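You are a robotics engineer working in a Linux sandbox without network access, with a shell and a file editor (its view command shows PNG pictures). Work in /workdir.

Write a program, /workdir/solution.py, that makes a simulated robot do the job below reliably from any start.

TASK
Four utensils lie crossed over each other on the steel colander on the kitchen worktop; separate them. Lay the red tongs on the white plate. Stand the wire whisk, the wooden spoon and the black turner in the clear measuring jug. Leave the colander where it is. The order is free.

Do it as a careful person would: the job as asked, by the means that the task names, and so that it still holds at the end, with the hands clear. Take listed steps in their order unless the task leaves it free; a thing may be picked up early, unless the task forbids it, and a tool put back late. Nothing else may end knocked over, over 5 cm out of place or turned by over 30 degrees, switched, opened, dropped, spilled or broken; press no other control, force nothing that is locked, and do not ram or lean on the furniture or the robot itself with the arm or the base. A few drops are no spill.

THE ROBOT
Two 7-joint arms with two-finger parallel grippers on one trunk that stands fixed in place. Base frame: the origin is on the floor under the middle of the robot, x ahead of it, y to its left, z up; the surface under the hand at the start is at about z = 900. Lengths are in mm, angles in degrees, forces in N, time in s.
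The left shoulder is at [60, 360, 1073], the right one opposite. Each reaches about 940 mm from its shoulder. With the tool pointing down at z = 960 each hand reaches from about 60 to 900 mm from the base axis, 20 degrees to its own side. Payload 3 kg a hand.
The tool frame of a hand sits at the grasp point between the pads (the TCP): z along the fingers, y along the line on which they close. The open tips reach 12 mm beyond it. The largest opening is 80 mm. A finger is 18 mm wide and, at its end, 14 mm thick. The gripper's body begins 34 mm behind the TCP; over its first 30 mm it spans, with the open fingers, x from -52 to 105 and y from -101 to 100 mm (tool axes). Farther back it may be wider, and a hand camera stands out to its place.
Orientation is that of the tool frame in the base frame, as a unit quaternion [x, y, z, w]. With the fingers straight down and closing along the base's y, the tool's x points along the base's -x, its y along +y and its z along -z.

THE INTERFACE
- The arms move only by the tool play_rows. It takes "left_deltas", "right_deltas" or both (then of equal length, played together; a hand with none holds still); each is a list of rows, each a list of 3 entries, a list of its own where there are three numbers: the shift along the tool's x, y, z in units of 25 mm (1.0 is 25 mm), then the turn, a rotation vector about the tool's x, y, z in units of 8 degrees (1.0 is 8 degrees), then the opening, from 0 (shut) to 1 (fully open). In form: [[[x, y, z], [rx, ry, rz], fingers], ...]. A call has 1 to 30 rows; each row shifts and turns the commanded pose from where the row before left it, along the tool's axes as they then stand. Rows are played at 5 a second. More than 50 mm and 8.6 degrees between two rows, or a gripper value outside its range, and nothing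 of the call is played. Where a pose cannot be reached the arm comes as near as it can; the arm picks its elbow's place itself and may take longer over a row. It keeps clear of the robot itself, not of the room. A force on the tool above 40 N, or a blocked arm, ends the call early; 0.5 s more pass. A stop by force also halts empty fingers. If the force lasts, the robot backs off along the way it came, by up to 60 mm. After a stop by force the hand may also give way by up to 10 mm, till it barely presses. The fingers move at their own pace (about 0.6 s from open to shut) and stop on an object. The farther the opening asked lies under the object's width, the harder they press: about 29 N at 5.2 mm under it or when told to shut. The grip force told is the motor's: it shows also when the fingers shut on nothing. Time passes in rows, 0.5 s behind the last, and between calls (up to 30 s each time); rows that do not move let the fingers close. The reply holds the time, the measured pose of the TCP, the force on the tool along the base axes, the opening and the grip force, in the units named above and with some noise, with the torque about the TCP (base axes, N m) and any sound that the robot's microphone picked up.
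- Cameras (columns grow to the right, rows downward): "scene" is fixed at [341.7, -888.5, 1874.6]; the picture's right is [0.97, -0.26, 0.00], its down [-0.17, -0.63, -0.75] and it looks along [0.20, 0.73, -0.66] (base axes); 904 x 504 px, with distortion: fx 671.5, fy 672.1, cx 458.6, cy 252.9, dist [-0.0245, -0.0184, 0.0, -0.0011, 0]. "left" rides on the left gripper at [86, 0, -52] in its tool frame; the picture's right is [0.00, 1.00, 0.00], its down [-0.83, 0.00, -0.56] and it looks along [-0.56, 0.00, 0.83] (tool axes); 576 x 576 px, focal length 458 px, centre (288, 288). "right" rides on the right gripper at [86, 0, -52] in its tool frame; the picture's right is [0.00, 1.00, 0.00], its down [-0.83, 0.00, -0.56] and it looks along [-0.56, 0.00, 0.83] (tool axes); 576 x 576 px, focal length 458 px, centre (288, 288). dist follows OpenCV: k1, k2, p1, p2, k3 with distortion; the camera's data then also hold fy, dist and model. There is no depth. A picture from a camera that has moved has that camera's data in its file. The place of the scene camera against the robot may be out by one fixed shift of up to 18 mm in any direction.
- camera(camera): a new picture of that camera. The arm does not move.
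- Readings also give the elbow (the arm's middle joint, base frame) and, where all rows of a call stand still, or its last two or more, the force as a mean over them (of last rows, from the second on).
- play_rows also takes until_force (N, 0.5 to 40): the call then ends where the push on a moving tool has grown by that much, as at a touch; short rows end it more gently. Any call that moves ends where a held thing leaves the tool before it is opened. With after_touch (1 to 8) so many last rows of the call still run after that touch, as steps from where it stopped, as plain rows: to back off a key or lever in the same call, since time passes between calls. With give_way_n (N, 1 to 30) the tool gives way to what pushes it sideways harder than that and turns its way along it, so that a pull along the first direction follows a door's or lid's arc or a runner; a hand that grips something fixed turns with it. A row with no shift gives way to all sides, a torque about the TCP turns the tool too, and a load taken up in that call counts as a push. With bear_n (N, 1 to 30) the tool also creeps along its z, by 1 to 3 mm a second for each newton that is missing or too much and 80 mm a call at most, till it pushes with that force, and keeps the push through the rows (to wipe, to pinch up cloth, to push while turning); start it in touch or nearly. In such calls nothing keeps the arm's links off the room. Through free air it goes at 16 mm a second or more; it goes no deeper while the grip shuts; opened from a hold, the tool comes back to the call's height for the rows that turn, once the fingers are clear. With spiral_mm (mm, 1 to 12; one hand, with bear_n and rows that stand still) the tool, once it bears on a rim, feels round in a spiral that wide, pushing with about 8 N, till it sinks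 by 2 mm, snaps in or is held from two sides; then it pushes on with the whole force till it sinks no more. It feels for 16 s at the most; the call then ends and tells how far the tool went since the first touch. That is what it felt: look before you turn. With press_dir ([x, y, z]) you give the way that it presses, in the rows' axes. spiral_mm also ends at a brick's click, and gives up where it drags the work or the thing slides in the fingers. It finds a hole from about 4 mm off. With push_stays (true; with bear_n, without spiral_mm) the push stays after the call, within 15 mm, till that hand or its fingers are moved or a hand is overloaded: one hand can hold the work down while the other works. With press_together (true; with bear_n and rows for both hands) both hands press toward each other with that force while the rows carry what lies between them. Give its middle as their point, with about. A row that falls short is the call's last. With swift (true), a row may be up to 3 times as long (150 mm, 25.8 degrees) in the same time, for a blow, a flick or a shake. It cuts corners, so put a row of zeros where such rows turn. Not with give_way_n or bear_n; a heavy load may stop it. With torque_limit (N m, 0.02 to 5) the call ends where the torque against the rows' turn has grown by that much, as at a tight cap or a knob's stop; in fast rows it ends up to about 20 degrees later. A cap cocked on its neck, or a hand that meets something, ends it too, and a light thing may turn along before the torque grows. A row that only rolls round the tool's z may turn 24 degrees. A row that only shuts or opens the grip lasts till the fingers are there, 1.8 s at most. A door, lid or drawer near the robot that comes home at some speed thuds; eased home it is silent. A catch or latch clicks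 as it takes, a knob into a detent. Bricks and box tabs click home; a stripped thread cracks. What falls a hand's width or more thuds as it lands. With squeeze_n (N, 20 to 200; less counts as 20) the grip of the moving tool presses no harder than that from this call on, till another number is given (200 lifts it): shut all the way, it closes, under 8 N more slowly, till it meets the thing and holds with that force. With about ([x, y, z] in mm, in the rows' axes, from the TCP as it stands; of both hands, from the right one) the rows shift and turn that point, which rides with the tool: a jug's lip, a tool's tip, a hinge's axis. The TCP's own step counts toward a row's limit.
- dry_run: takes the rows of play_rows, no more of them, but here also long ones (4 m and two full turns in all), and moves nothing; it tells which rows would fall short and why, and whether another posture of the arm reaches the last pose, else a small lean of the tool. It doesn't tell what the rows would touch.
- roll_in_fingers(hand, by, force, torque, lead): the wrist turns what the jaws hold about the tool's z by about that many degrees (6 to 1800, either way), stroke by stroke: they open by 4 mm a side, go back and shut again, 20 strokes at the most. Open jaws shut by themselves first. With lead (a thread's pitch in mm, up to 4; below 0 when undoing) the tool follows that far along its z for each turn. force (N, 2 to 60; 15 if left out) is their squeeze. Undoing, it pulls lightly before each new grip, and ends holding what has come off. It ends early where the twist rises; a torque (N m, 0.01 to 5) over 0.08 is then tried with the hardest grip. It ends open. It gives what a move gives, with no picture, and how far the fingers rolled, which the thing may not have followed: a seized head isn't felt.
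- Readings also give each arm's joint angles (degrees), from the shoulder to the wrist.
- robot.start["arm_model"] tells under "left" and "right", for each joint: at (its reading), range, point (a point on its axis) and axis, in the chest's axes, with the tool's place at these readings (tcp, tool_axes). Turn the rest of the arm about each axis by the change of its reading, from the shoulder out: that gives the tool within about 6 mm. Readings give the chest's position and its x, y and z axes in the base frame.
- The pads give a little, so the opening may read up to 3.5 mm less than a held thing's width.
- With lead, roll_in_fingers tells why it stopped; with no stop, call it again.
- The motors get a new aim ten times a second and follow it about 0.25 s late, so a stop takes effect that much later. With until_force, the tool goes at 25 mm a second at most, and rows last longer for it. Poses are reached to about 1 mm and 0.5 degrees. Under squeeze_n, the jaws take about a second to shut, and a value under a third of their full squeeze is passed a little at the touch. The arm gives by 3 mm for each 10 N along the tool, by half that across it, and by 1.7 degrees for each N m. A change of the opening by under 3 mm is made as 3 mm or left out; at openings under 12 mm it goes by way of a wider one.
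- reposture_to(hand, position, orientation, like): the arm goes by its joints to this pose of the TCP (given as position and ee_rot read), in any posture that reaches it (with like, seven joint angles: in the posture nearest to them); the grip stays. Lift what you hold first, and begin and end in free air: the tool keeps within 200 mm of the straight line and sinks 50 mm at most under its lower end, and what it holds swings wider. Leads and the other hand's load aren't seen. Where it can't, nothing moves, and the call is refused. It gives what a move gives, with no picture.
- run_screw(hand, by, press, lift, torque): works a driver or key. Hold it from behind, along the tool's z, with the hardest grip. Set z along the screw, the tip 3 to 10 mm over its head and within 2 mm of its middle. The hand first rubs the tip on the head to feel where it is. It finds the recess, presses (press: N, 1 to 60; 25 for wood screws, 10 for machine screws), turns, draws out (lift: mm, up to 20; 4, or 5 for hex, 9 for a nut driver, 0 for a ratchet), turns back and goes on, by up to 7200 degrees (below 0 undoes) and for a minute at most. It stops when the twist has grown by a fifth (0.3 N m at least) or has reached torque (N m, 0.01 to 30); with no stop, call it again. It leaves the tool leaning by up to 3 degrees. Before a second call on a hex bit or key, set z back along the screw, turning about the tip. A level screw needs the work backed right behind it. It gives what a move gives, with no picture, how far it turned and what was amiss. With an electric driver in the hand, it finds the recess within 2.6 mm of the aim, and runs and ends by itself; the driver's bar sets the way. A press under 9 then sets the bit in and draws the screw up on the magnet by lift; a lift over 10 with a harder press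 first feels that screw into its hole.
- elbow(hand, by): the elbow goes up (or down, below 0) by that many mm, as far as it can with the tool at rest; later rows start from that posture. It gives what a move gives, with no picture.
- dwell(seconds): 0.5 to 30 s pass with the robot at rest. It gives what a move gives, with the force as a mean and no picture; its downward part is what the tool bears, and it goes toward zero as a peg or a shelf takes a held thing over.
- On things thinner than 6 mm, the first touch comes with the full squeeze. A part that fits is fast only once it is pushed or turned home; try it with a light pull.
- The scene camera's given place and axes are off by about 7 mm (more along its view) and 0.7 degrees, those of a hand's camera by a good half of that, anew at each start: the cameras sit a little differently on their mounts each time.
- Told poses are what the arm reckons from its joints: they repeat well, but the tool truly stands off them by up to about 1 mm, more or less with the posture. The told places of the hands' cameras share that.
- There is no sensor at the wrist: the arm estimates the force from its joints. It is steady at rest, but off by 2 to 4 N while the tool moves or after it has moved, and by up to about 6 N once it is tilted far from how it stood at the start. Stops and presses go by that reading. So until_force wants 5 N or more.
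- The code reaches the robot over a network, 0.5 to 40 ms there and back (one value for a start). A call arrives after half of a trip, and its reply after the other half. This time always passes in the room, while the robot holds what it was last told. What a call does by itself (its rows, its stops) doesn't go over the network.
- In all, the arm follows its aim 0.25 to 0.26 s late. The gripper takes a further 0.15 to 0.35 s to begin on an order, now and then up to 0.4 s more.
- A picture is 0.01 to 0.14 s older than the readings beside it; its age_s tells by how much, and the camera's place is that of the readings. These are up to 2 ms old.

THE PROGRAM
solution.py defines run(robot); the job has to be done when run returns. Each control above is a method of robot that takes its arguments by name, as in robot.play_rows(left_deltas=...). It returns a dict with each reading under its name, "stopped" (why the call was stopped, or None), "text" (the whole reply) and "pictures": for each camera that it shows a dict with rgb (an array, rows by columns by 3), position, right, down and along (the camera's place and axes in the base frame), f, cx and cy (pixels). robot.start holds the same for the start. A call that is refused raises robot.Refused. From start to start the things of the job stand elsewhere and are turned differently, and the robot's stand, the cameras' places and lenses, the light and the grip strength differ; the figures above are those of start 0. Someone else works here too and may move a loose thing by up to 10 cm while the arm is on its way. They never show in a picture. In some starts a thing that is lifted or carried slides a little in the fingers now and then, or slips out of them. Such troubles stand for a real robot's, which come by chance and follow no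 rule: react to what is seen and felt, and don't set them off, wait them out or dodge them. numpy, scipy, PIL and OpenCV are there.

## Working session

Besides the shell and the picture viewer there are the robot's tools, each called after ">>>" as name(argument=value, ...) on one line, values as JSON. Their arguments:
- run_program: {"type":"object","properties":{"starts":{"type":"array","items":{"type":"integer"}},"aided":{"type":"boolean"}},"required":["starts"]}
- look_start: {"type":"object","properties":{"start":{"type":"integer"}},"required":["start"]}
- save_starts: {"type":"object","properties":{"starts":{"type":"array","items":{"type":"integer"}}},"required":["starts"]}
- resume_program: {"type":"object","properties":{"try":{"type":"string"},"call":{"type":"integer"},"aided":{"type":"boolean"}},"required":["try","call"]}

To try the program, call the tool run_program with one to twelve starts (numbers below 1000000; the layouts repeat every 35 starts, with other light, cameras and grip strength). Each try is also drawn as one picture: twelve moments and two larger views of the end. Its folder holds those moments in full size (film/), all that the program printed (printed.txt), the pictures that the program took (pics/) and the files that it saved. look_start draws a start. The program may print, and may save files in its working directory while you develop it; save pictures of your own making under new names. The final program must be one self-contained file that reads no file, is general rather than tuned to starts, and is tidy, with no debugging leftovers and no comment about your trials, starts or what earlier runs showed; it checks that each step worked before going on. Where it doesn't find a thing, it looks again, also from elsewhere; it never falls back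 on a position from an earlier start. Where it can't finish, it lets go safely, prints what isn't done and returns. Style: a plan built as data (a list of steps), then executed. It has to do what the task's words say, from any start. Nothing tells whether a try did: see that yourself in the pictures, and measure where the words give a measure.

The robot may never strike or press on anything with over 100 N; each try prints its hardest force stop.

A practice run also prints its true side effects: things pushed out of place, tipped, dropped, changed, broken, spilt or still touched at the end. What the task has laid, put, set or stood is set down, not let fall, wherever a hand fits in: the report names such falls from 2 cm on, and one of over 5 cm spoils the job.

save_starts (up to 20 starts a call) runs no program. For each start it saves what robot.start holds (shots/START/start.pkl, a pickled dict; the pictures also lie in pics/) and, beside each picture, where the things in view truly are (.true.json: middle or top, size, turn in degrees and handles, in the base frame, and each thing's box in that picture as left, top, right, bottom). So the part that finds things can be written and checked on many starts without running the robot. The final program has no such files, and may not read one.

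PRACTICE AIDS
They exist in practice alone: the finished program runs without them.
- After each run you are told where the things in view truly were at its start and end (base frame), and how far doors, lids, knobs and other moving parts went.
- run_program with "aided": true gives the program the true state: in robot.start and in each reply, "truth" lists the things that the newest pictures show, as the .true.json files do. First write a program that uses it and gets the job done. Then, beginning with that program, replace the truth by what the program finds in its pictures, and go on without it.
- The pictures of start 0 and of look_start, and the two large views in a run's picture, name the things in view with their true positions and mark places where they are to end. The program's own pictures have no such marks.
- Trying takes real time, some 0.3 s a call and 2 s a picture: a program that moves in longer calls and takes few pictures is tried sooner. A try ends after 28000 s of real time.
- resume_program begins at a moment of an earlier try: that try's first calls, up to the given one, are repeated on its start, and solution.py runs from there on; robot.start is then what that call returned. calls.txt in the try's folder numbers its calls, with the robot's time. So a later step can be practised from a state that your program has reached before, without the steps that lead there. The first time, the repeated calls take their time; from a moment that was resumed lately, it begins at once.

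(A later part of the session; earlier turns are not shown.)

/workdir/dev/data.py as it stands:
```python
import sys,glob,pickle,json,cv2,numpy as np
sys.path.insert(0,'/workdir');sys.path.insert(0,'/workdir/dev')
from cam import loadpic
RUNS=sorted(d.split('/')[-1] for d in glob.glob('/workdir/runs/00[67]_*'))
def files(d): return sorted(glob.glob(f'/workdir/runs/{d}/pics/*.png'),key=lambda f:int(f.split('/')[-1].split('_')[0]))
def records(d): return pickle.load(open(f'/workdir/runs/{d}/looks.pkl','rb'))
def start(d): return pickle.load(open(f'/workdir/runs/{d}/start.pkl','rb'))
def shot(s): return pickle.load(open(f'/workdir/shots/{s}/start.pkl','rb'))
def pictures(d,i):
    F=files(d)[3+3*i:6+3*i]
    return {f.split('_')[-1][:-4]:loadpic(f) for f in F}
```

```bash
cd /workdir; cat src/p7_eyes.py
```

```text
def no_bias(_):
    return 0.0


class Match:
    """Fits a shape to several views at once.  bias(poses) adds what is known beforehand to their evidence."""

    def __init__(self, shape, views, rng, blockers=np.zeros((0, 4)), kitchen=None):
        self.shape, self.rng = shape, rng
        self.views = [(view, view.cover(blockers, kitchen)) for view in views]

    def evidence(self, poses, tolerance):
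        """The evidence of all views for each pose."""
        return in_batches(lambda some: sum(view.evidence(self.shape, some, tolerance, cover)[0].sum(1)
                                           for view, cover in self.views), poses, 1200)

    def around(self, at, size, count):
        """Poses scattered round at."""
        steps = self.rng.normal(size=at.shape[:-2] + (count, 6)) * self.shape.freedom * size
        steps[..., 0, :] = 0
        return at[..., None, :, :] @ nudges(steps, self.shape.middle)

    def search(self, poses, tolerance, keep, bias=no_bias):
        """Let the best of the poses improve step by step, ever fewer of them, till one is left."""
        poses, finest = poses[np.argsort(-self.evidence(poses, tolerance))[:keep]], tolerance / 4
        while len(poses) > 1:
            tried = self.around(poses, tolerance / 2, int(np.clip(2400 / len(poses), 16, 60)))
            flat = tried.reshape(-1, 4, 4)
            scores = (self.evidence(flat, tolerance) + bias(flat)).reshape(len(poses), -1)
            best = np.argsort(-scores.max(1))[:int(0.55 * len(poses))]
            poses, tolerance = tried[best, scores.argmax(1)[best]], max(0.8 * tolerance, finest)
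        return self.polish(poses[0], tolerance, bias)

    def polish(self, at, tolerance, bias):
        """The best pose close to at, turned any way round the shape's axis."""
        def rate(poses):
            return self.evidence(poses, tolerance) + bias(poses)

        if self.shape.freedom[3:] @ self.shape.axis:
            spun = at @ nudges(np.outer(np.arange(0, 360, 4), np.append([0, 0, 0], self.shape.axis)))
            at = spun[rate(spun).argmax()]
        for tolerance in (tolerance, 0.4 * tolerance):
            step = climb(lambda steps: rate(at @ nudges(steps, self.shape.middle)), self.shape.freedom * tolerance, self.rng)
            at = at @ nudges(step, self.shape.middle)
        return at

    def finding(self, at, bias=no_bias):
        score, shown = sum(view.evidence(self.shape, at[None], 1.0, cover)[:, 0] for view, cover in self.views)
        overall = score.sum() / (shown.sum() + 0.1)
        return Finding(at, score.sum() + np.sum(bias(at[None])), shown.sum(), ((score + 0.1 * overall) / (shown + 0.1)).min())

    def find(self, poses, tolerance, keep, bias=no_bias):
        return self.finding(self.search(poses, tolerance, keep, bias), bias)


@dataclass
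class Finding:
    at: np.ndarray
    score: float            # evidence and bias, to compare findings by
    shown: float            # how much of the outline the views show: 1 for all of it in one near view
    quality: float          # evidence for what is shown, on the outline's weaker side

    @property
    def certainty(self):
        return min(self.quality, self.score / (self.shown + 0.5))


# ---------------------------------------------------------------------------------- where things may be

def nearness(old, stations, weight):
    """A bias for poses whose stations (distance along the axis, leeway) stay where they were."""
    points, leeway = np.outer([s[0] for s in stations], [1, 0, 0]), np.array([s[1] for s in stations])

    def bias(poses):
        square = ((apply(poses, points) - apply(old, points)) ** 2).sum(-1)
        spin = 1 - poses[:, :3, 1] @ old[:3, 1]
        return -weight * ((square / (square + leeway ** 2)).sum(-1) + np.minimum(8 * spin, 1.2))
    return bias


def support(name, obstacles):
    """A bias for poses in which both halves of the utensil rest on something."""
    balls = UTENSILS[name].balls
    halves = balls[balls[:, 0] < UTENSILS[name].balance], balls[balls[:, 0] >= UTENSILS[name].balance]

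    def bias(poses):
        gaps = np.array([obstacles.gap_at(poses, half) for half in halves])
        middle = apply(inverse(obstacles.kitchen) @ poses, np.array([(UTENSILS[name].balance, 0, 0)]))[:, 0]
        on_brink = (middle[:, 0] < WORKTOP[0] + 18) & (middle[:, 2] < TOP + 30)
        return -sum(weight * gaps ** 2 / (gaps ** 2 + size ** 2) for weight, size in ((0.08, 3), (0.15, 18))).sum(0) - on_brink
    return bias


def spots_on_top(kitchen, count, rng):
    return apply(kitchen, rng.uniform((WORKTOP[0] + 25, -1100, 0), (-30, -30, 0), (count, 3)))


def spots_round(centre, radius, count, rng):
    return centre + radius * np.sqrt(rng.random((count, 1))) * heading(rng.uniform(0, 360, count))


def lying(name, middles, rng):
    """Poses of a utensil that lies about level, its middle at these points."""
    count, utensil = len(middles), UTENSILS[name]
    spin = rng.normal(0, 6, count) + 180 * (name == "turner") * (rng.random(count) < 0.2)
    rotation = turn("ZYX", rng.uniform(0, 360, count), rng.normal(-utensil.slope, 1.5, count), spin)
    return pose(middles, rotation) @ pose((-utensil.length / 2, 0, 0))


def leaning(name, centre, wall, reach, count, rng):
    """Poses of a utensil that leans on a vessel's rim, one end resting within reach of its centre."""
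    foot = spots_round(centre, reach, count, rng)
    foot[:, 2] = np.interp(np.hypot(*(foot - centre).T[:2]), *wall.T, right=TOP) + 7
    axis = unit(centre + (wall[-1, 0] - 5) * heading(rng.uniform(0, 360, count)) + (wall[-1, 1] + 6) * UP - foot)
    head_down = rng.random((count, 1)) < 0.35
    foot, axis = foot + head_down * UTENSILS[name].length * axis, np.where(head_down, -axis, axis)
    return pose(foot, turn("ZYX", np.degrees(np.arctan2(axis[:, 1], axis[:, 0])), -np.degrees(np.arcsin(axis[:, 2])),
                           rng.uniform(0, 360, count)))


def guesses(name, layout, rng):
    """Groups of poses that a thing may have, the likeliest group first."""
    if name in VESSELS:
        yield pose(spots_on_top(layout.kitchen, 30000, rng), turn("z", rng.uniform(0, 360, 30000)))
        return
    centres = {vessel: layout.things[vessel][:3, 3] for vessel in VESSELS if vessel in layout.things}
    if "colander" in centres:
        yield lying(name, spots_round(centres["colander"], 135, 40000, rng) + rng.uniform(1029, 1053, (40000, 1)) * UP, rng)
    if "jug" in centres:
        yield leaning(name, centres["jug"], JUG_WALL, JUG_FOOT - 6, 15000, rng)
    if "plate" in centres:
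        yield np.concatenate([lying(name, spots_round(centres["plate"], 110, 20000, rng) + (PLATE_RIM + 10) * UP, rng),
                              leaning(name, centres["plate"], PLATE_WALL, 300, 15000, rng)])
    yield lying(name, spots_on_top(layout.kitchen, 120000, rng) + (TOP + 8 + 2.5 * UTENSILS[name].slope) * UP, rng)
    if "colander" in centres:
        yield np.concatenate([leaning(name, centres["colander"], COLANDER_WALL, reach, 40000, rng) for reach in (110, 340)])


def displaced(name, at, count, rng):
    """Poses of a thing that has been pushed a little way."""
    middle = apply(at, SHAPES[name].middle[None])[0] * [1, 1, 0]
    return pose(spots_round(middle, 115, count, rng), turn("z", rng.normal(0, 20, count))) @ shifted(at, -middle)


def upright(name, at):
    """The same pose with z as far up as the utensil's symmetry allows."""
    if name == "whisk":
        return at @ pose(rotation=turn("x", np.degrees(np.arctan2(-at[2, 1], at[2, 2]))))
    return at @ pose(rotation=turn("x", 180)) if name in ("tongs", "spoon") and at[2, 2] < 0 else at


# ---------------------------------------------------------------------------------- the eyes

LOOKING_ORDER = ("colander", "plate", "jug", "spoon", "turner", "tongs", "whisk")     # what bears others comes first
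GOOD_QUALITY = {"kitchen": 0.15, "colander": 0.15, "plate": 0.35, "jug": 0.16,
                "spoon": 0.16, "turner": 0.13, "tongs": 0.16, "whisk": 0.26}
COLANDER_SHELL = np.array([(*r * heading(way)[:2], z, 13) for r, z in ((60, 925), (80, 945), (93, 968), (101, 990), (104, 1010))
                           for way in np.arange(0.0, 360, 11)])


class Eyes:
    """Keeps the layout up to date with what the cameras show."""

    def __init__(self, rig, layout):
        self.rig, self.layout = rig, layout
        self.rng = np.random.default_rng(0)
        self.views = []
        self.seen = set()           # the things that the latest views bear out
        self.missed = set()         # those that they would show, but do not
        self.carried = {}           # the pose of a utensil that is in a hand
        for hand in HANDS:
            self.calibrate(hand, View(hand, rig.robot.start["pictures"][hand], rig.camera(hand)))

    def calibrate(self, hand, view):
        """Find where a hand's camera really sits from how it shows the open fingers."""
        match = Match(PADS, [view], self.rng)
        pads = match.find(match.around(self.rig.tool(hand), 6, 20000), 0.8, 60)
        if pads.quality > 0.3:
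            self.rig.mounts[hand] = inverse(pads.at) @ view.camera

    def add_views(self, cameras=CAMERAS):
        robot = np.concatenate([self.rig.body(hand, opening=self.rig.width(hand), spare=0) for hand in HANDS])
        self.views += [View(name, self.rig.robot.camera(camera=name)["pictures"][name], self.rig.camera(name), robot)
                       for name in cameras]

    def renew_views(self):
        self.views, self.carried = [], {}
        self.seen.clear()
        self.missed.clear()
        self.add_views()

    def match(self, name, views=None, shape=None):
        """A match for the thing that takes no account of what other things hide."""
        blockers = [np.zeros((0, 4))]
        for other, at in {**self.layout.things, **self.carried}.items():
            if other != name and other in UTENSILS:
                blockers.append(placed(UTENSILS[other].balls, at))
            elif other != name and other == "colander":
                blockers.append(placed(COLANDER_SHELL, at))
        return Match(shape or SHAPES[name], views or self.views, self.rng, np.concatenate(blockers),
                     None if name == "kitchen" else self.layout.kitchen)

    def bias(self, name):
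        if name not in UTENSILS:
            return no_bias
        return support(name, surroundings(self.layout, LOOKING_ORDER[LOOKING_ORDER.index(name):]))

    def find_kitchen(self):
        """Find the worktop before the robot, and with it how the scene camera really stands; gives whether it did."""
        count, near = 60000, self.match("kitchen", [view for view in self.views if view.name in HANDS])
        stands = pose(self.rng.uniform((-1450, -900, 0), (-750, 300, 0), (count, 3)), turn("z", self.rng.uniform(-70, 70, count)))
        rough = self.match("kitchen").search(inverse(stands), 24, 300)
        found = near.find(near.around(rough, 14, 4000), 8, 60)
        if found.score > GOOD_QUALITY["kitchen"]:
            self.layout.kitchen = found.at
            for tolerance in (16, 8, 4):
                self.align("scene", tolerance)
        return self.layout.kitchen is not None

    def align(self, camera, tolerance):
        """Correct a camera's mount till its views show the known things where they are."""
        views = [view for view in self.views if view.name == camera]
        known = [(self.match(name, [view]), view.camera, at)
                 for name, at in {"kitchen": self.layout.kitchen, **self.layout.things}.items() for view in views]
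        if camera in HANDS:
            fixed, spread = PADS.middle, np.array([0, 0, 0, 0.1, 0.1, 0.1])
        else:
            fixed, spread = apply(self.layout.kitchen, SHAPES["kitchen"].middle[None])[0], np.array([1, 1, 1.5, 0.06, 0.06, 0.06])
        pivot = apply(inverse(self.rig.mounts[camera]), fixed[None])[0]

        def rate(steps):
            back = inverse(nudges(steps * spread * tolerance, pivot))
            return (sum(match.evidence(eye @ back @ inverse(eye) @ at, tolerance) for match, eye, at in known)
                    - 0.005 * dot(steps, steps))

        change = nudges(climb(rate, np.ones(6), self.rng, 8, 100) * spread * tolerance, pivot)
        self.rig.mounts[camera] = self.rig.mounts[camera] @ change
        for view in views:
            view.camera = view.camera @ change

    def adjust(self):
        """Make cameras and things agree, by turns."""
        for tolerance in (5, 3.5, 2.5, 2):
            for camera in CAMERAS:
                self.align(camera, tolerance)
            self.layout.kitchen = self.match("kitchen").polish(self.layout.kitchen, tolerance, no_bias)
            for name, at in self.layout.things.items():
                self.layout.things[name] = upright(name, self.match(name).polish(at, tolerance, self.bias(name)))

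    def update(self, names=LOOKING_ORDER):
        """Go over these things anew: forget what is plainly gone, and seek what is unknown or shows only faintly."""
        for name in sorted(names, key=LOOKING_ORDER.index):
            found = self.follow(name) if name in self.layout.things else None
            if name in self.missed:
                del self.layout.things[name]
            if found is None or found.certainty < 1.3 * GOOD_QUALITY[name]:
                self.seek(name, found)

    def follow(self, name):
        """Find a thing about where it was."""
        old, good = self.layout.things[name], GOOD_QUALITY[name]
        match, bias = self.match(name), self.bias(name)
        stay = nearness(old, [(0, 5), (UTENSILS[name].length if name in UTENSILS else 0, 5)], 0.04)
        found = near = match.find(match.around(old, 4, 600), 4, 8, lambda poses: stay(poses) + bias(poses))
        if near.quality < 1.6 * good and near.shown > 0.15:
            poses = [displaced(name, old, 6000, self.rng), match.around(old, 25, 6000)]
            if name in UTENSILS and old[2, 0] > 0.5 and "jug" in self.layout.things:
                poses.append(leaning(name, self.layout.things["jug"][:3, 3], JUG_WALL, JUG_FOOT - 6, 8000, self.rng))
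            wide = match.find(np.concatenate(poses), 7, 60, bias)
            if wide.certainty > good and wide.score > near.score + 0.15 * abs(near.score) + 0.4 * good:
                found = wide
        self.seen.discard(name)
        self.missed.discard(name)
        if found.quality > 0.7 * good:
            self.seen.add(name)
            before, after = match.evidence(np.array([old, found.at]), 4)
            if found.shown > 0.7 or before < 0.5 * after:
                self.layout.things[name] = upright(name, found.at)
        elif found.quality < good / 2 and found.shown > 0.6:
            self.missed.add(name)
        return found

    def seek(self, name, best):
        """Find a thing wherever it may be, if it shows better there than in the best finding so far."""
        match, bias, good = self.match(name), self.bias(name), GOOD_QUALITY[name]
        for group in guesses(name, self.layout, self.rng):
            best = max(filter(None, (best, match.find(group, 8, 200, bias))), key=lambda found: found.score)
            if best.certainty > 1.3 * good:
                break
        if name in UTENSILS:
            end_for_end = best.at @ pose((UTENSILS[name].length, 0, 0), turn("z", 180))
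            best = max(best, match.find(match.around(end_for_end, 10, 2000), 6, 30, bias), key=lambda found: found.score)
        if best.certainty > good:
            self.layout.things[name] = upright(name, best.at)
            self.seen.add(name)
            self.missed.discard(name)

    def follow_all(self):
        for name in LOOKING_ORDER:
            if name in self.layout.things:
                self.follow(name)

    def find_in_hand(self, hand, name, in_hand):
        """The pose of a held utensil in the tool frame: as the views show it, else as it was."""
        match, tool = self.match(name, shape=SHUT_TONGS if name == "tongs" else None), self.rig.tool(hand)
        stay = nearness(tool @ in_hand, [(inverse(in_hand)[0, 3], 4), (0, 15), (UTENSILS[name].length, 15)], 0.04)
        steps = self.rng.normal(size=(12000, 6)) * (12, 1, 6, 5, 28, 5) * self.rng.random((12000, 1)) ** 0.7
        found = match.find(tool @ nudges(steps) @ in_hand, 5, 100, stay)
        if found.quality > 0.5 * GOOD_QUALITY[name]:
            in_hand = realigned(in_hand, inverse(tool) @ found.at)
        self.carried = {name: tool @ in_hand}
        return in_hand
```

```bash
cd /workdir; cat src/p8_job.py
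```

```text
# ---------------------------------------------------------------------------------- the job

GOALS = {"tongs": "plate", "whisk": "jug", "spoon": "jug", "turner": "jug"}
TOUCH = 10.0                # force at which a move near things is given up
SWAY = 0.2                  # by how much the far end of a held utensil may swing, for each mm of its length
SLIGHT = 14.0               # a change that moves the hand up to this far is made up for without planning anew
RINGS = {"colander": [(165, 1035)], "plate": [(145, 925)], "jug": [(55, 900), (95, 1045), (120, 1150)]}
SEARCH_SPOTS = [(-440, -450), (-440, -150), (-150, -150), (-150, -450), (-420, -800), (-170, -800)]     # kitchen frame


def slope_liking(best):
    """The cost of looking down at another slope than the best."""
    return lambda sights: ((np.degrees(np.arcsin(-sights[:, 2])) - best) / 25) ** 2


def rings(centre, sizes):
    """Points on level circles (radius, height) round a centre."""
    return centre + np.concatenate([radius * heading(np.arange(0, 360, 45.0)) + height * UP for radius, height in sizes])


def stray(tool, planned):
    """The farthest that any part of the hand stands from where it was to be."""
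    balls = hand_balls(40)[:, :3]
    return np.linalg.norm(apply(tool, balls) - apply(planned, balls), axis=1).max()


class Job:
    """The actions that a plan is made of.  Each raises Trouble if it did not work."""

    def __init__(self, robot):
        self.rig = Rig(robot)
        self.layout = Layout()
        self.eyes = Eyes(self.rig, self.layout)
        self.rng = np.random.default_rng(0)
        self.route = None           # how the present utensil is to be moved
        self.held = None            # its name, while it is in a hand
        self.way_back = None        # a hand that is in among the things, and the pose to which it can draw back
        self.in_doubt = True        # whether everything has to be looked at before work goes on
        self.failures = Counter()
        self.detours = Counter()    # how often each utensil was laid down for a new grasp

    # ------------------------------------------------------------------ moving

    def holds(self, hand):
        return self.held is not None and hand == self.route.place.hand

    def load(self, hand):
        """Balls round the hand and what it holds, in the tool frame."""
        if self.holds(hand):
            grasp = self.route.place.grasp
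            return np.concatenate([hand_balls(grasp.width), held_balls(self.held, grasp)])
        return hand_balls(self.rig.asked[hand])

    def body(self, hand):
        return np.concatenate([self.rig.body(hand), placed(self.load(hand), self.rig.tool(hand)) + [0, 0, 0, 10]])

    def path(self, hand, goal, berth):
        load, weight = self.load(hand), None
        if self.holds(hand):
            weight = on_axis(self.route.place.grasp.in_hand, UTENSILS[self.held].balance)
            load[:, 3] += SWAY * np.maximum(np.linalg.norm(load[:, :3], axis=1) - 110, 0)
        obstacles = surroundings(self.layout, extra=[self.body(OTHER[hand]) + [0, 0, 0, berth]])
        return safe_path(self.rig.arms[hand], self.rig.joints(hand), goal, obstacles, load, self.rng, weight)

    def travel(self, hand, goals):
        """Go to the first of these postures to which there is a way; gives whether there was one."""
        for berth in (0, 30, 60):
            path = next(filter(None, (self.path(hand, goal, berth) for goal in goals[:4])), None)
            if path is None:
                break
            try:
                self.check_move(hand, self.rig.swing(hand, path, 35 - berth / 3))
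                return True
            except self.rig.robot.Refused:
                continue
        return False

    def enter(self, visit):
        if not self.travel(visit.hand, [visit.entry]):
            raise Trouble(f"no way for the {visit.hand} arm")
        self.way_back = visit.hand, self.rig.tool(visit.hand)

    def glide(self, hand, target, **options):
        self.check_move(hand, self.rig.glide(hand, target, **options))

    def check_move(self, hand, stopped):
        if self.holds(hand) and self.rig.width(hand) < 3:
            name, self.held = self.held, None
            self.way_back = self.way_back and (hand, backed(self.rig.tool(hand), APPROACH))
            raise Trouble(f"the {name} slipped out of the fingers")
        if stopped:
            raise Trouble(f"the {hand} arm was stopped: {stopped}")

    def release(self):
        hand, grasp = self.route.place.hand, self.route.place.grasp
        self.layout.things[self.held], self.held = self.rig.tool(hand) @ grasp.in_hand, None
        self.rig.fingers(hand, grasp.opening)
        self.way_back = None
        self.glide(hand, backed(self.rig.tool(hand), APPROACH), speed=40)

    # ------------------------------------------------------------------ looking

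    def place_of(self, name):
        if name not in self.layout.things:
            raise Trouble(f"the {name} is not in sight")
        return self.layout.things[name]

    def look(self, *needed):
        """Follow all things in new pictures.  Those needed must not have gone from where they were."""
        self.eyes.renew_views()
        if self.held:
            place = self.route.place
            place.grasp = replace(place.grasp, in_hand=self.eyes.find_in_hand(place.hand, self.held, place.grasp.in_hand))
        self.eyes.follow_all()
        for name in self.eyes.missed.intersection(needed):
            raise Trouble(f"the {name} is no longer where it was")

    def outline(self, vessel):
        """Points that span a vessel and what lies on it or stands in it."""
        return rings(self.place_of(vessel)[:3, 3], RINGS[vessel])

    def nearer_hand(self, points):
        return min(HANDS, key=lambda hand: np.linalg.norm(self.rig.arms[hand].shoulder - points.mean(0)))

    def watch(self, hand, points, liking, keep_out=()):
        """Bring the hand's camera to where it shows the points, clear of the balls keep_out; gives whether it got there."""
        if self.rig.asked[hand] < 80 and surroundings(self.layout).gap_at(self.rig.tool(hand), finger_balls(80)) > 8:
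            self.rig.fingers(hand, 80)
        others = [self.body(OTHER[hand]), *keep_out]
        blockers = np.concatenate(keep_out or others) - [0, 0, 0, 25]
        if "colander" in self.layout.things:
            blockers = np.concatenate([blockers, placed(COLANDER_BULK, self.layout.things["colander"])])
        obstacles = surroundings(self.layout, extra=[balls + [0, 0, 0, 25] for balls in others])
        return self.travel(hand, look_postures(self.rig.arms[hand], self.rig.mounts[hand], points, blockers, liking,
                                               obstacles, self.rig.joints(hand)))

    def second_opinion(self, hand, points):
        """Look at the points from another side than the other hand does."""
        other = unit(points.mean(0) - self.rig.camera(OTHER[hand])[:3, 3])
        self.watch(hand, points, lambda sights: slope_liking(55)(sights) + 4 * shortfall(angle_between(sights, other), 70))

    def post_observer(self, name):
        """Let the idle hand watch what is left of the route, out of the other's way."""
        pick, place, places = self.route.pick, self.route.place, self.route.places
        arm, held = self.rig.arms[place.hand], held_balls(name, place.grasp)
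        keep_out = [self.rig.body(place.hand, joints) for joints in (place.entry, place.exit)]
        keep_out.append(placed(held, arm.tool(place.entry)) * [1, 1, 1, 0] + [0, 0, 0, 25])
        length, lying = UTENSILS[name].length, place.at
        points = [on_axis(lying, 0, 70, 140), on_axis(shifted(lying, places.rise * UP), 0, 70, 140, length)]
        if not self.held:
            keep_out.append(self.rig.body(pick.hand, pick.entry))
            points.append(on_axis(self.place_of(name), 0, length / 2, length))

        def liking(sights):
            return slope_liking(48)(sights) + 3 * shortfall(np.abs(sights @ place.tool[:3, 1]), 0.7) * (places.where == "jug")

        if not self.watch(OTHER[place.hand], np.concatenate(points), liking, keep_out):
            raise Trouble(f"the {OTHER[place.hand]} arm cannot make way")

    def look_around(self, names):
        """Look from elsewhere for as long as any of these things is missing."""
        for spot in apply(self.layout.kitchen, np.column_stack([SEARCH_SPOTS, np.zeros(len(SEARCH_SPOTS))])):
            missing = [name for name in names if name not in self.layout.things]
            if not missing:
                return
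            points = rings(spot, [(170, TOP)])
            hand = self.nearer_hand(points)
            self.watch(hand, points, slope_liking(65))
            self.eyes.add_views([hand, "scene"])
            self.eyes.update(missing)

    def find_kitchen(self):
        """Find the worktop; if need be, the hands turn where they are to show more."""
        starts = {hand: self.rig.tool(hand) for hand in HANDS}
        for twist in (0, 30, -30):
            if twist:
                for hand in HANDS:
                    self.glide(hand, starts[hand] @ pose(rotation=turn("z", twist)), until_force=TOUCH)
                self.eyes.add_views()
            if self.eyes.find_kitchen():
                return
        raise Trouble("the worktop is not in sight")

    # ------------------------------------------------------------------ actions

    def back_off(self):
        """Draw a hand that is in among the things back the way it came."""
        if self.way_back:
            (hand, tool), self.way_back = self.way_back, None
            if not self.held:
                self.rig.fingers(hand, self.route.place.grasp.opening)
            self.glide(hand, tool, until_force=2 * TOUCH)

    def survey(self):
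        """Find everything: the vessels from afar, then the utensils from close by."""
        self.eyes.renew_views()
        if self.layout.kitchen is None:
            self.find_kitchen()
        self.eyes.update(VESSELS)
        self.look_around(VESSELS)
        jug, colander = self.outline("jug"), self.outline("colander")
        hand = self.nearer_hand(jug)
        if any(goal == "jug" and self.is_done(name) for name, goal in GOALS.items()):
            self.watch(hand, jug, slope_liking(55))
            self.second_opinion(OTHER[hand], jug)
            self.eyes.add_views([OTHER[hand]])
        else:
            self.watch(hand, jug[:16], slope_liking(70))
        self.watch(OTHER[hand], colander, slope_liking(55))
        self.eyes.add_views(HANDS)
        self.second_opinion(hand, colander)
        self.eyes.add_views([hand])
        self.eyes.update()
        self.eyes.adjust()
        self.look_around([name for name in LOOKING_ORDER if not self.failures[name] > 2])
        self.in_doubt = False

    def goal_places(self, name):
        for vessel in VESSELS:
            self.place_of(vessel)
        later = [other for other in self.left_to_do() if other != name and other in self.layout.things]
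        return goal_places(name, self.layout, self.rig.arms, later)

    def choose_route(self, name):
        """Choose a grasp and a place: at the goal if a grasp serves for that, else on a spare spot."""
        self.place_of(name)
        routes = transfers(self.rig.arms, name, self.layout, self.goal_places(name), may_regrasp=not self.detours[name])
        if not routes:
            self.failures[name] += 1
            raise Change(f"no hand can take the {name} now")
        self.route = routes[0]

    def choose_place(self, name):
        """Choose anew where to set the held utensil down: at its goal if the grasp allows, else on a spare spot."""
        hand, grasp = self.route.place.hand, self.route.place.grasp
        choices = [self.goal_places(name), spare_places(name, self.layout, self.rig.arms.values())]
        for places in choices[::-1] if self.failures[name] > 1 + 2 * self.detours[name] else choices:
            visits = place_options(self.rig.arms[hand], name, grasp, places, surroundings(self.layout), self.rig.joints(hand))
            if visits:
                self.route = replace(self.route, place=visits[0], places=places)
                return self.post_observer(name)
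        raise Trouble(f"no place for the {name} as it is held")

    def take(self, name):
        pick = self.route.pick
        hand = pick.hand
        self.post_observer(name)
        self.rig.fingers(hand, pick.grasp.opening)
        self.enter(pick)
        self.look(name)
        tool = realigned(pick.at, self.place_of(name)) @ inverse(pick.grasp.in_hand)
        room = grasping_gap(tool[None], [pick.grasp], name == "tongs", surroundings(self.layout, (name,)))[0]
        if stray(tool, pick.tool) > SLIGHT or room < -1:
            self.way_back = None
            raise Change(f"the {name} does not lie as it seemed to")
        self.glide(hand, backed(tool, APPROACH - 12))
        self.glide(hand, tool, until_force=TOUCH)
        self.rig.fingers(hand, 0)
        if self.rig.width(hand) < 3:
            raise Trouble(f"the fingers shut on nothing at the {name}")
        self.held = name
        del self.layout.things[name]
        self.glide(hand, shifted(tool, (pick.leave - pick.tool)[:3, 3]), speed=40)
        self.way_back = None
        self.glide(hand, headroom(self.rig.arms[hand], self.rig.joints(hand),
                                  surroundings(self.layout, extra=[self.body(OTHER[hand])]), self.load(hand)))

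    def drift(self):
        """How far the vessel for which the route is bound has moved since the route was chosen."""
        places = self.route.places
        return self.place_of(places.where)[:3, 3] - places.centre if places.where in VESSELS else np.zeros(3)

    def aim(self, name):
        """Look at the held utensil and its goal: the tool pose at which to let go, or None if much has changed."""
        place, places = self.route.place, self.route.places
        self.look(places.where)
        at = shifted(place.at, self.drift())
        way_down = shifted(np.tile(at, (6, 1, 1)), np.outer(np.linspace(0, places.rise, 6), UP))
        room = surroundings(self.layout, (places.where,)).gap_at(way_down[1:], UTENSILS[name].balls).min()
        tool = at @ inverse(place.grasp.in_hand)
        return tool if stray(tool, place.tool) <= SLIGHT and room > -3 else None

    def line_up(self, name):
        """Bring the held utensil part of the way down onto its place; gives the tool pose at which to let go."""
        hand = self.route.place.hand
        if np.linalg.norm(self.drift()) > SLIGHT / 2:
            self.choose_place(name)
        for _ in range(6):
            rise = self.route.places.rise * UP
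            self.enter(self.route.place)
            tool = self.aim(name)
            if tool is not None:
                self.way_back = hand, shifted(tool, rise)
                self.glide(hand, shifted(tool, rise))
                self.glide(hand, shifted(tool, 0.6 * rise), until_force=TOUCH)
                tool = self.aim(name)
            if tool is not None:
                return tool
            self.back_off()
            self.choose_place(name)
        raise Trouble(f"the {name} could not be lined up")

    def put(self, name):
        tool = self.line_up(name)
        hand, places = self.route.place.hand, self.route.places
        self.glide(hand, shifted(tool, 0.5 * places.rise * UP), until_force=TOUCH)
        stopped = self.rig.glide(hand, tool, until_force=TOUCH)
        self.check_move(hand, stopped if stray(self.rig.tool(hand), tool) > SLIGHT else None)
        self.release()
        self.layout.things[name] = shifted(self.route.place.at, self.drift())
        if places.where == "jug":
            jug = self.place_of("jug")
            self.layout.things[name] = settled(name, jug, lean_way(jug, self.layout.things[name]))
        self.detours[name] += places.where not in VESSELS
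        self.look()

    def inspect(self, name):
        """Look from close by at the utensil that was set down, and see whether it is at its goal."""
        place, where = self.route.place, self.route.places.where
        points = self.outline(where) if where in VESSELS else on_axis(place.at, -40, UTENSILS[name].length + 40)
        self.second_opinion(place.hand, points)
        self.look(*GOALS)
        if name not in self.eyes.seen or (where in VESSELS and not self.is_done(name)):
            raise Trouble(f"the {name} is not seen at the {where}")
        if where not in VESSELS:
            raise Change(f"the {name} was laid down for a new grasp")

    def let_go(self):
        """If nothing better can be done with a held utensil: lower it till it touches something, and open."""
        if self.held:
            hand = self.route.place.hand
            self.rig.glide(hand, shifted(self.rig.tool(hand), (TOP - self.rig.tool(hand)[2, 3]) * UP), until_force=TOUCH)
            self.release()

    def withdraw(self):
        """Take any hand that is still close to something away from it."""
        for hand in HANDS if "colander" in self.layout.things else ():
            if full_gap(self.rig.arms[hand], self.rig.joints(hand), surroundings(self.layout), self.load(hand)) < 20:
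                self.watch(hand, self.outline("colander"), slope_liking(60))

    # ------------------------------------------------------------------ the state of the job

    def is_done(self, name):
        at, vessel = self.layout.things.get(name), self.layout.things.get(GOALS[name])
        if at is None or vessel is None:
            return False
        end, middle = on_axis(at, 0, UTENSILS[name].length / 2) - vessel[:3, 3]
        if GOALS[name] == "plate":
            return np.hypot(*middle[:2]) < 0.55 * PLATE_RADIUS and middle[2] < PLATE_RIM + 35
        return np.hypot(*end[:2]) < JUG_MOUTH and end[2] < JUG_FLOOR + 45 and angle_between(at[:3, 0], UP) < 45

    def left_to_do(self):
        return [name for name in GOALS if not self.is_done(name)]

    def lies_under(self, name, other):
        """Whether lifting the one utensil would lift the other."""
        things = self.layout.things
        if name == other or name not in things or other not in things:
            return False
        own, others = (placed(UTENSILS[n].balls, things[n]) for n in (name, other))
        above, below = ((ball_gap(own[:, :3] + height * UP, others) - own[:, 3]).min() for height in (18, -18))
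        return above < min(0, below)


# ---------------------------------------------------------------------------------- the plan

ROUNDS = 30                 # how often a plan may be made
PATIENCE = 5                # how often one utensil, or the survey, may fail


@dataclass
class Step:
    action: str             # a method of Job
    name: str = None        # the utensil that it deals with


ENDING = [Step("back_off"), Step("let_go"), Step("withdraw")]


def build_plan(job):
    """The steps still to do.  Utensils that lie on top come first; those that gave trouble wait."""
    if job.held:
        steps = [Step("back_off")] + [Step(action, job.held) for action in ("choose_place", "put", "inspect")]
        return steps if job.failures[job.held] <= PATIENCE else ENDING
    if job.in_doubt:
        return [Step("back_off"), Step("survey")] if job.failures[None] < PATIENCE else []
    given_up = [name for name in job.left_to_do() if job.failures[name] >= PATIENCE]
    waiting = [name for name in job.left_to_do() if not any(name == other or job.lies_under(name, other) for other in given_up)]
    plan = []
    while waiting:
        name = min(waiting, key=lambda n: (any(job.lies_under(n, other) for other in waiting), job.failures[n]))
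        waiting.remove(name)
        plan += [Step(action, name) for action in ("choose_route", "take", "put", "inspect")]
    return plan


def execute(job, plan):
    """Do the steps in order, till one does not work."""
    for step in plan:
        try:
            getattr(job, step.action)(*filter(None, [step.name]))
        except Change as change:
            print(f"Planning anew: {change}.")
            return
        except (Trouble, job.rig.robot.Refused) as trouble:
            print(f"Trouble in {step.action}: {trouble}.")
            job.failures[step.name] += 1
            job.in_doubt = True
            return


def run(robot):
    job = Job(robot)
    for _ in range(ROUNDS):
        plan = build_plan(job)
        if not plan:
            break
        execute(job, plan)
    for step in ENDING:
        execute(job, [step])
    left = job.left_to_do()
    print("Not done: " + ", ".join(f"{name} to the {GOALS[name]}" for name in left) if left else "All four utensils are in place.")
```

```bash
cd /workdir; cat dev/spy.py dev/st.py dev/lg.py dev/ev.py dev/sub.py; ls runs dev
```

```text
import sys, time, pickle, json, copy
exec(open('/workdir/dev/truth.py').read())
np.set_printoptions(precision=0, suppress=True, linewidth=170)
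SHORT = {**NAMES, 'colander': 'colander', 'measuring jug': 'jug', 'dinner plate': 'plate'}
LOG = open('log.txt', 'w')
def log(*a): print(*a, file=LOG, flush=True)
def tl(r):
    t = r.get('truth') or []
    return {x['name']: x for x in (t if isinstance(t, list) else t['things']) if x['name'] in SHORT}
def desc(v):
    g = inverse(v.grasp.in_hand); z = g[:3, 2]
    return f"{v.hand[0]}{g[0,3]:.0f}p{np.degrees(np.arcsin(z[0])):.0f}r{np.degrees(np.arctan2(z[1],-z[2])):.0f}:{v.cost:.1f}"

class Spy:
    """Wraps the robot: logs calls and what the truth says has moved."""
    def __init__(self, robot):
        self._r, self.start, self.Refused = robot, robot.start, robot.Refused
        self.T, self.shown, self.n, self.job, self.now, self.inhand = tl(robot.start), {}, 0, None, robot.start, None
        self.shown = dict(self.T)
    def __getattr__(self, name):
        def call(**kw):
            self.n += 1
            try: r = getattr(self._r, name)(**kw)
            except self.Refused as e:
                log(f'  #{self.n} REFUSED', e, kw.get('hand'), np.array(kw.get('like', [])), *[np.array(self.now[h + '_joint angles']) for h in HANDS]); raise
            if 'left_position' in r: self.now = r
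            if r.get('stopped'): log(f'  #{self.n} STOPPED', r['stopped'])
            if 'microphone' in r['text'] or 'sound' in r['text']: log(f'  #{self.n} SOUND', [l for l in r['text'].split('\n') if 'sound' in l or 'microphone' in l])
            self.fresh = tl(r); self.T.update(self.fresh)
            held = self.job and self.job.held
            for k, t in self.fresh.items():
                if SHORT[k] == held:
                    h = self.job.route.place.hand
                    tool = pose(self.now[h + '_position'], Rotation.from_quat(self.now[h + '_ee_rot']).as_matrix())
                    p = apply(inverse(tool), np.array([t['handles'][0], t['centre']]))
                    if self.inhand is None or np.abs(p - self.inhand).max() > 3:
                        log(f'  #{self.n} t{self.now["time"]:.0f} inhand {held}', p.ravel(), 'w', self.now[h + '_grip_width']); self.inhand = p
                    self.shown[k] = t
                elif k not in self.shown or np.abs(np.subtract(t['centre'], self.shown[k]['centre'])).max() > 2.5:
                    log(f'  #{self.n} t{self.now["time"]:.0f} {name} moved {SHORT[k]}', self.shown.get(k, {}).get('centre'), '->', t['centre'], 'z', t['foot_top_z'], 'yaw', t['yaw'],
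                        'tcp', *[np.array(self.now[h + '_position']) for h in HANDS]); self.shown[k] = t
            if not held: self.inhand = None
            return r
        return call


EVENTS, FOUND, NPIC = [], {}, [0]
def shape_name(shape): return next((n for n, s in SHAPES.items() if s is shape), 'tongs' if shape is SHUT_TONGS else 'pads')
_find, _view, _add = Match.find, View.__init__, Eyes.add_views
def find(self, *a, **k):
    f = _find(self, *a, **k); FOUND.setdefault(shape_name(self.shape), []).append(f); return f
Match.find = find
def add_views(self, cameras=CAMERAS):
    _add(self, cameras)
    for v in self.views[-len(cameras):]: v.index = NPIC[0]; NPIC[0] += 1
Eyes.add_views = add_views
def err(n, at, tr):
    if n in VESSELS:
        dy = (np.degrees(np.arctan2(*(inverse(tr) @ at)[[1, 0], 0])) + 90) % (360 if n == 'jug' else 180) - 90
        return np.linalg.norm((at - tr)[:3, 3]), 0 if n == 'plate' else dy
    L = UTENSILS[n].length; o = {'tongs': 6, 'whisk': 4}.get(n, 0)
    return tuple(np.linalg.norm(on_axis(at, 0, L) - on_axis(tr, o, L + o), axis=1))
def spy_eyes(method):
    inner = getattr(Eyes, method)
    def outer(self, *a, **k):
        spy = self.rig.robot; FOUND.clear(); before = dict(self.layout.things); t0 = time.process_time()
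        out = inner(self, *a, **k)
        est = dict(self.layout.things); truth = fill(Layout(), spy.T, pose, turn).things
        if method == 'find_in_hand' and out is not None: est[a[1]] = self.rig.tool(a[0]) @ out
        EVENTS.append(dict(method=method, args=a, kw=k, call=spy.n, before=before, est=est, truth=truth, kitchen=self.layout.kitchen, mounts=dict(self.rig.mounts), seen=set(self.seen), missed=set(self.missed),
                           found={n: [(f.at, f.score, f.shown, f.quality) for f in F] for n, F in FOUND.items()}, held=spy.job and spy.job.held,
                           views=[(v.name, v.index, v.camera, v.robot) for v in self.views], now={k: v for k, v in self.rig.now.items() if k not in ('pictures', 'truth', 'arm_model')}))
        row = []
        for n in (a[1],) if method == 'find_in_hand' else LOOKING_ORDER:
            if n in FOUND or method == 'adjust':
                e = '' if n not in truth or n not in est else ' e%.0f,%.0f' % err(n, est[n], truth[n])
                m = moved_by(n, before[n], est[n]) if n in before and n in est else 0
                row.append(n[:2] + ('!' if n in self.missed else '' if n in self.seen or method == 'find_in_hand' else '?') + (' NONE' if n not in est else e) + (f' m{m:.0f}' if m > 4 else '') + ' q' + '>'.join(f'{f.quality*100:.0f}/{f.shown:.1f}' for f in FOUND.get(n, [])))
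        if method == 'find_in_hand' and out is not None: row.append('shift %s' % (on_axis(out, 0, UTENSILS[a[1]].length) - on_axis(a[2], 0, UTENSILS[a[1]].length)).ravel())
        log(f'    E{len(EVENTS)-1} {method[:3]} v{len(self.views)} t{time.process_time()-t0:.0f}', '|'.join(row))
        return out
    setattr(Eyes, method, outer)
for m in ('update', 'adjust', 'follow_all', 'find_in_hand'): spy_eyes(m)
def moved_by(name, old, new):
    stations = (0, UTENSILS[name].length) if name in UTENSILS else (0,)
    return np.linalg.norm(on_axis(new, *stations) - on_axis(old, *stations), axis=1).max()
def spy_job(name):
    inner = getattr(Job, name)
    def outer(self, *a, **k):
        spy = self.rig.robot; spy.job = self; t0 = time.process_time()
        log(f'#{spy.n} t{spy.now["time"]:.0f} {name}', *a)
        STATES.append(dict(step=name, args=a, call=spy.n, layout=copy.deepcopy(self.layout), route=copy.deepcopy(self.route and replace(self.route, places=replace(self.route.places, poses=None, cost=None))),
                           now={k: v for k, v in self.rig.now.items() if k not in ('pictures', 'truth', 'arm_model')}, mounts=dict(self.rig.mounts), held=self.held))
        try: return inner(self, *a, **k)
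        except Trouble as e: log('  TROUBLE' if type(e) is Trouble else '  CHANGE', e); raise
        finally:
            if name in ('choose_route', 'choose_place') and self.route: log('  route', desc(self.route.pick), self.route.places.where, f'{self.route.place.cost:.1f} cpu {time.process_time()-t0:.0f}')
            if name == 'take': log('  width', self.rig.width(self.route.pick.hand), 'of', self.route.pick.grasp.width)
    setattr(Job, name, outer)
STATES = []
for m in ('survey', 'choose_route', 'take', 'put', 'inspect', 'choose_place'): spy_job(m)
plain_run = run
def run(robot):
    pickle.dump({k: v for k, v in robot.start.items()}, open('start.pkl', 'wb'))
    t0 = time.time()
    try: plain_run(Spy(robot))
    finally:
        log('real', round(time.time() - t0), 'cpu', round(time.process_time()))
        def plain(x):
            if hasattr(x, '__dataclass_fields__'): return {'_type': type(x).__name__, **{k: plain(v) for k, v in vars(x).items()}}
            return {k: plain(v) for k, v in x.items()} if type(x) is dict else [plain(v) for v in x] if type(x) is list else x
        for e in EVENTS: e['args'] = [list(a) if isinstance(a, dict) else a for a in e['args']]
        pickle.dump(plain(dict(events=EVENTS, states=STATES)), open('trace.pkl', 'wb'))
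import sys;sys.path.insert(0,'/workdir/dev')
from data import *
import lib
from lib import *
np.set_printoptions(precision=1,suppress=True,linewidth=170)
def build(x):
    if type(x) is dict and '_type' in x: return getattr(lib,x['_type'])(**{k:build(v) for k,v in x.items() if k!='_type'})
    return {k:build(v) for k,v in x.items()} if type(x) is dict else [build(v) for v in x] if type(x) is list else x
class Rob:
    class Refused(Exception): pass
    def __init__(s,d): s.start=start(d)
def job_at(d,call,step=None):
    S=[s for s in pickle.load(open(f'/workdir/runs/{d}/trace.pkl','rb'))['states'] if s['call']==call and step in (None,s['step'])][0];S=build(S)
    cal=Eyes.calibrate;Eyes.calibrate=lambda *a:None;j=Job(Rob(d));Eyes.calibrate=cal
    j.layout.kitchen=S['layout'].kitchen;j.layout.things.update(S['layout'].things);j.rig.now=S['now'];j.rig.mounts=S['mounts'];j.route=S['route'];j.held=S['held'];return j
def desc(v):
    g = inverse(v.grasp.in_hand); z = g[:3, 2]
    return f"{v.hand[0]}{g[0,3]:.0f}p{np.degrees(np.arcsin(z[0])):.0f}r{np.degrees(np.arctan2(z[1],-z[2])):.0f}:{v.cost:.1f}"
# lg.py run from to [names]: log between call numbers, perception rows cut to the names (two letters each)
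import sys,re
d,a,b=sys.argv[1],int(sys.argv[2]),int(sys.argv[3]);names=sys.argv[4].split(',') if len(sys.argv)>4 else []
n=0
for l in open(f'/workdir/runs/{d}/log.txt'):
    l=l.rstrip();m=re.match(r'\s*#(\d+)',l)
    if m: n=int(m[1])
    if not a<=n<=b: continue
    if l.startswith('    E'):
        m=re.match(r'    (E\d+ \w+) v\d+ t\d+ (.*)',l);keep=[p for p in m[2].split('|') if p[:2] in names or (p[:2]=='sh' and m[2][:2] in names)]
        if keep: print('   ',m[1],'|'.join(keep))
    else:
        l=re.sub(r' tcp .*','',l);l=re.sub(r'\.0\b','',l);l=re.sub(r'; the commanded.*','',l);l=re.sub(r'\[[^\]]*\] -> ','',l);l=re.sub(r' +',' ',l)
        print(l[:150])
# ev.py run:event:name ... -> the event's last views with estimate (green) and truth (magenta)
import sys;sys.path.insert(0,'/workdir/dev')
from cal import *
from cam import loadpic
def trace_of(d): return pickle.load(open(f'/workdir/runs/{d}/trace.pkl','rb'))
def views_of(d,e):
    F=files(d);return [View(c,loadpic(F[3+i]),cam,rob) for c,i,cam,rob in e['views']]
if __name__=='__main__':
    ims=[];S=int(sys.argv[1])
    for a in sys.argv[2:]:
        d,i,n=a.split(':');e=trace_of(d)['events'][int(i)];sh=SHUT_TONGS if e['held']==n=='tongs' else SHAPES[n];tr=e['truth'].get(n,e['est'].get(n))
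        for v in views_of(d,e)[-3:]:
            k=S/170 if v.name=='scene' else S/576
            im=draw(v,sh,tr,None,k,(255,0,255),False)
            if n in e['est']: draw(v,sh,e['est'][n],im,k,(0,255,0),False)
            if v.name=='scene':
                z=v.project(apply(inverse(v.camera)@tr,sh.middle[None]))[0][0]*k;im=np.pad(im,((S//2,S),(S//2,S),(0,0)));im=im[int(z.imag):int(z.imag)+S,int(z.real):int(z.real)+S].copy()
            cv2.putText(im,f'{d[9:]}:{i} {v.name}',(3,14),0,.5,(0,0,255));ims.append(im[:S,:S])
    cv2.imwrite('/workdir/v/ov.png',mont(ims,3 if len(ims)<=6 and S>320 else 6))
def sub(p,*pairs):
    s=open(p).read()
    for a,b in pairs:
        assert a in s,(p,a)
        s=s.replace(a,b)
    open(p,'w').write(s)
dev:
aided.py
cal.py
cam.py
cases.py
colours.py
data.py
ev.py
falsepos.py
kin.py
lg.py
look0.py
m1.py
m2.py
ov.py
ov0.py
padfit.py
refmount.py
refmounts.pkl
replay.py
shapefit.py
spy.py
st.py
sub.py
summ.py
tilt.py
truth.py
x2.py
x3.py

runs:
003_start0
004_start14
005_start14
005_start17
006_start1
006_start14
006_start2
006_start34
007_start35
007_start36
007_start37
007_start38
007_start39
007_start44
007_start50
007_start53
007_start57
007_start62
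008_start0
008_start3
008_start5
009_start1
009_start10
009_start11
009_start12
009_start13
009_start14
009_start2
009_start4
009_start6
009_start7
009_start8
009_start9
010_start1
010_start10
010_start2
010_start4
010_start6
010_start7
010_start8
010_start9
```

```bash
cd /workdir; cp -r src /tmp/src_v3; cat dev/data.py dev/truth.py; cat /tmp/piv.py
```

```text
import sys,glob,pickle,json,cv2,numpy as np
sys.path.insert(0,'/workdir');sys.path.insert(0,'/workdir/dev')
from cam import loadpic
RUNS=sorted(d.split('/')[-1] for d in glob.glob('/workdir/runs/00[67]_*'))
def files(d): return sorted(glob.glob(f'/workdir/runs/{d}/pics/*.png'),key=lambda f:int(f.split('/')[-1].split('_')[0]))
def records(d): return pickle.load(open(f'/workdir/runs/{d}/looks.pkl','rb'))
def start(d): return pickle.load(open(f'/workdir/runs/{d}/start.pkl','rb'))
def shot(s): return pickle.load(open(f'/workdir/shots/{s}/start.pkl','rb'))
def pictures(d,i):
    F=files(d)[3+3*i:6+3*i]
    return {f.split('_')[-1][:-4]:loadpic(f) for f in F}
import json,pickle,numpy as np
NAMES={'tongs':'tongs','whisk':'whisk','wooden spoon':'spoon','turner':'turner'}
def things(s):
    T={}
    for c in ('scene','left','right'):
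        for t in json.load(open(f'/workdir/shots/{s%35}/pics/000_{c}.true.json'))['things']: T[t['name']]=t
    return T
OFF={1:(150,-100),13:(150,-100),28:(100,-100),31:(100,-100),32:(100,-50)}
def true_kitchen(s,pose,turn):
    T=things(s);s%=35
    if s==18: 
        R=turn('z',45);return pose(np.array([591,642,0])+R@[1030-722,382-136,0],R)
    if s in OFF: return pose((1030+OFF[s][0],382+OFF[s][1],0))
    for n,r in {'microwave door':(722,136),'hood light switch':(725,-280),'microwave power dial':(694,-89),'microwave timer dial':(694,-89)}.items():
        if n in T: return pose((1030+T[n]['centre'][0]-r[0],382+T[n]['centre'][1]-r[1],0))
def true_utensil(t,pose,turn):
    n=NAMES[t['name']];c=np.array(t['centre']);h=np.array(t['handles'][0])
    if n=='tongs':
        R=turn('ZY',t['yaw'],1.5);return pose(h-R[:,0]*129,R)
    x=c-h+[0,0,{'whisk':0,'spoon':-1,'turner':1}[n]];x/=np.linalg.norm(x)
    if n=='whisk' and abs(x[2])<0.5: x=turn('ZY',t['yaw'],-np.degrees(np.arcsin(x[2])))[:,0]
    y=np.cross([0,0,1],x);y/=np.linalg.norm(y);R=np.column_stack([x,y,np.cross(x,y)])
    return pose(h-x*{'whisk':65,'spoon':90,'turner':58}[n],R)
def fill(L,T,pose,turn):
    if 'colander' in T: L.things['colander']=pose(T['colander']['centre'][:2]+[0],turn('z',T['colander']['yaw']))
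    if 'measuring jug' in T:
        R=turn('z',T['measuring jug']['yaw']);L.things['jug']=pose(np.array(T['measuring jug']['centre'][:2]+[0])-15*R[:,0],R)
    if 'dinner plate' in T: L.things['plate']=pose(T['dinner plate']['centre'][:2]+[0])
    for k,n in NAMES.items():
        if k in T: L.things[n]=true_utensil(T[k],pose,turn)
    return L
import re,glob,sys,numpy as np
for f in sorted(glob.glob('/workdir/runs/0*/log.txt')):
    cur=None;route=''
    def out():
        if cur and cur['n'] in sys.argv[1:]:
            P=np.array(cur['p']);ax=P[:,3:]-P[:,:3];ax/=np.linalg.norm(ax,axis=1)[:,None]
            ang=np.degrees(np.arccos(np.clip(ax@ax[0],-1,1)))
            print(f.split('/')[-2],cur['r'],cur['n'],'w',cur['w'][0],cur['w'][-1],'ang',' '.join(f'{c-cur["c"][0]}:{a:.0f}' for c,a in list(zip(cur['c'],ang))[1:9]))
    for l in open(f):
        m=re.search(r'route (\S+)',l) if l.startswith('  route') else None
        if m: route=m[1]
        if re.match(r'#\d+ t\d+ take',l): out();cur=None
        m=re.search(r'#(\d+) t\d+ inhand (\w+) \[(.*?)\] w (\S+)',l)
        if m:
            cur=cur or dict(n=m[2],r=route,p=[],w=[],c=[]);cur['p'].append([float(x) for x in m[3].split()]);cur['w'].append(m[4]);cur['c'].append(int(m[1]))
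    out()
```

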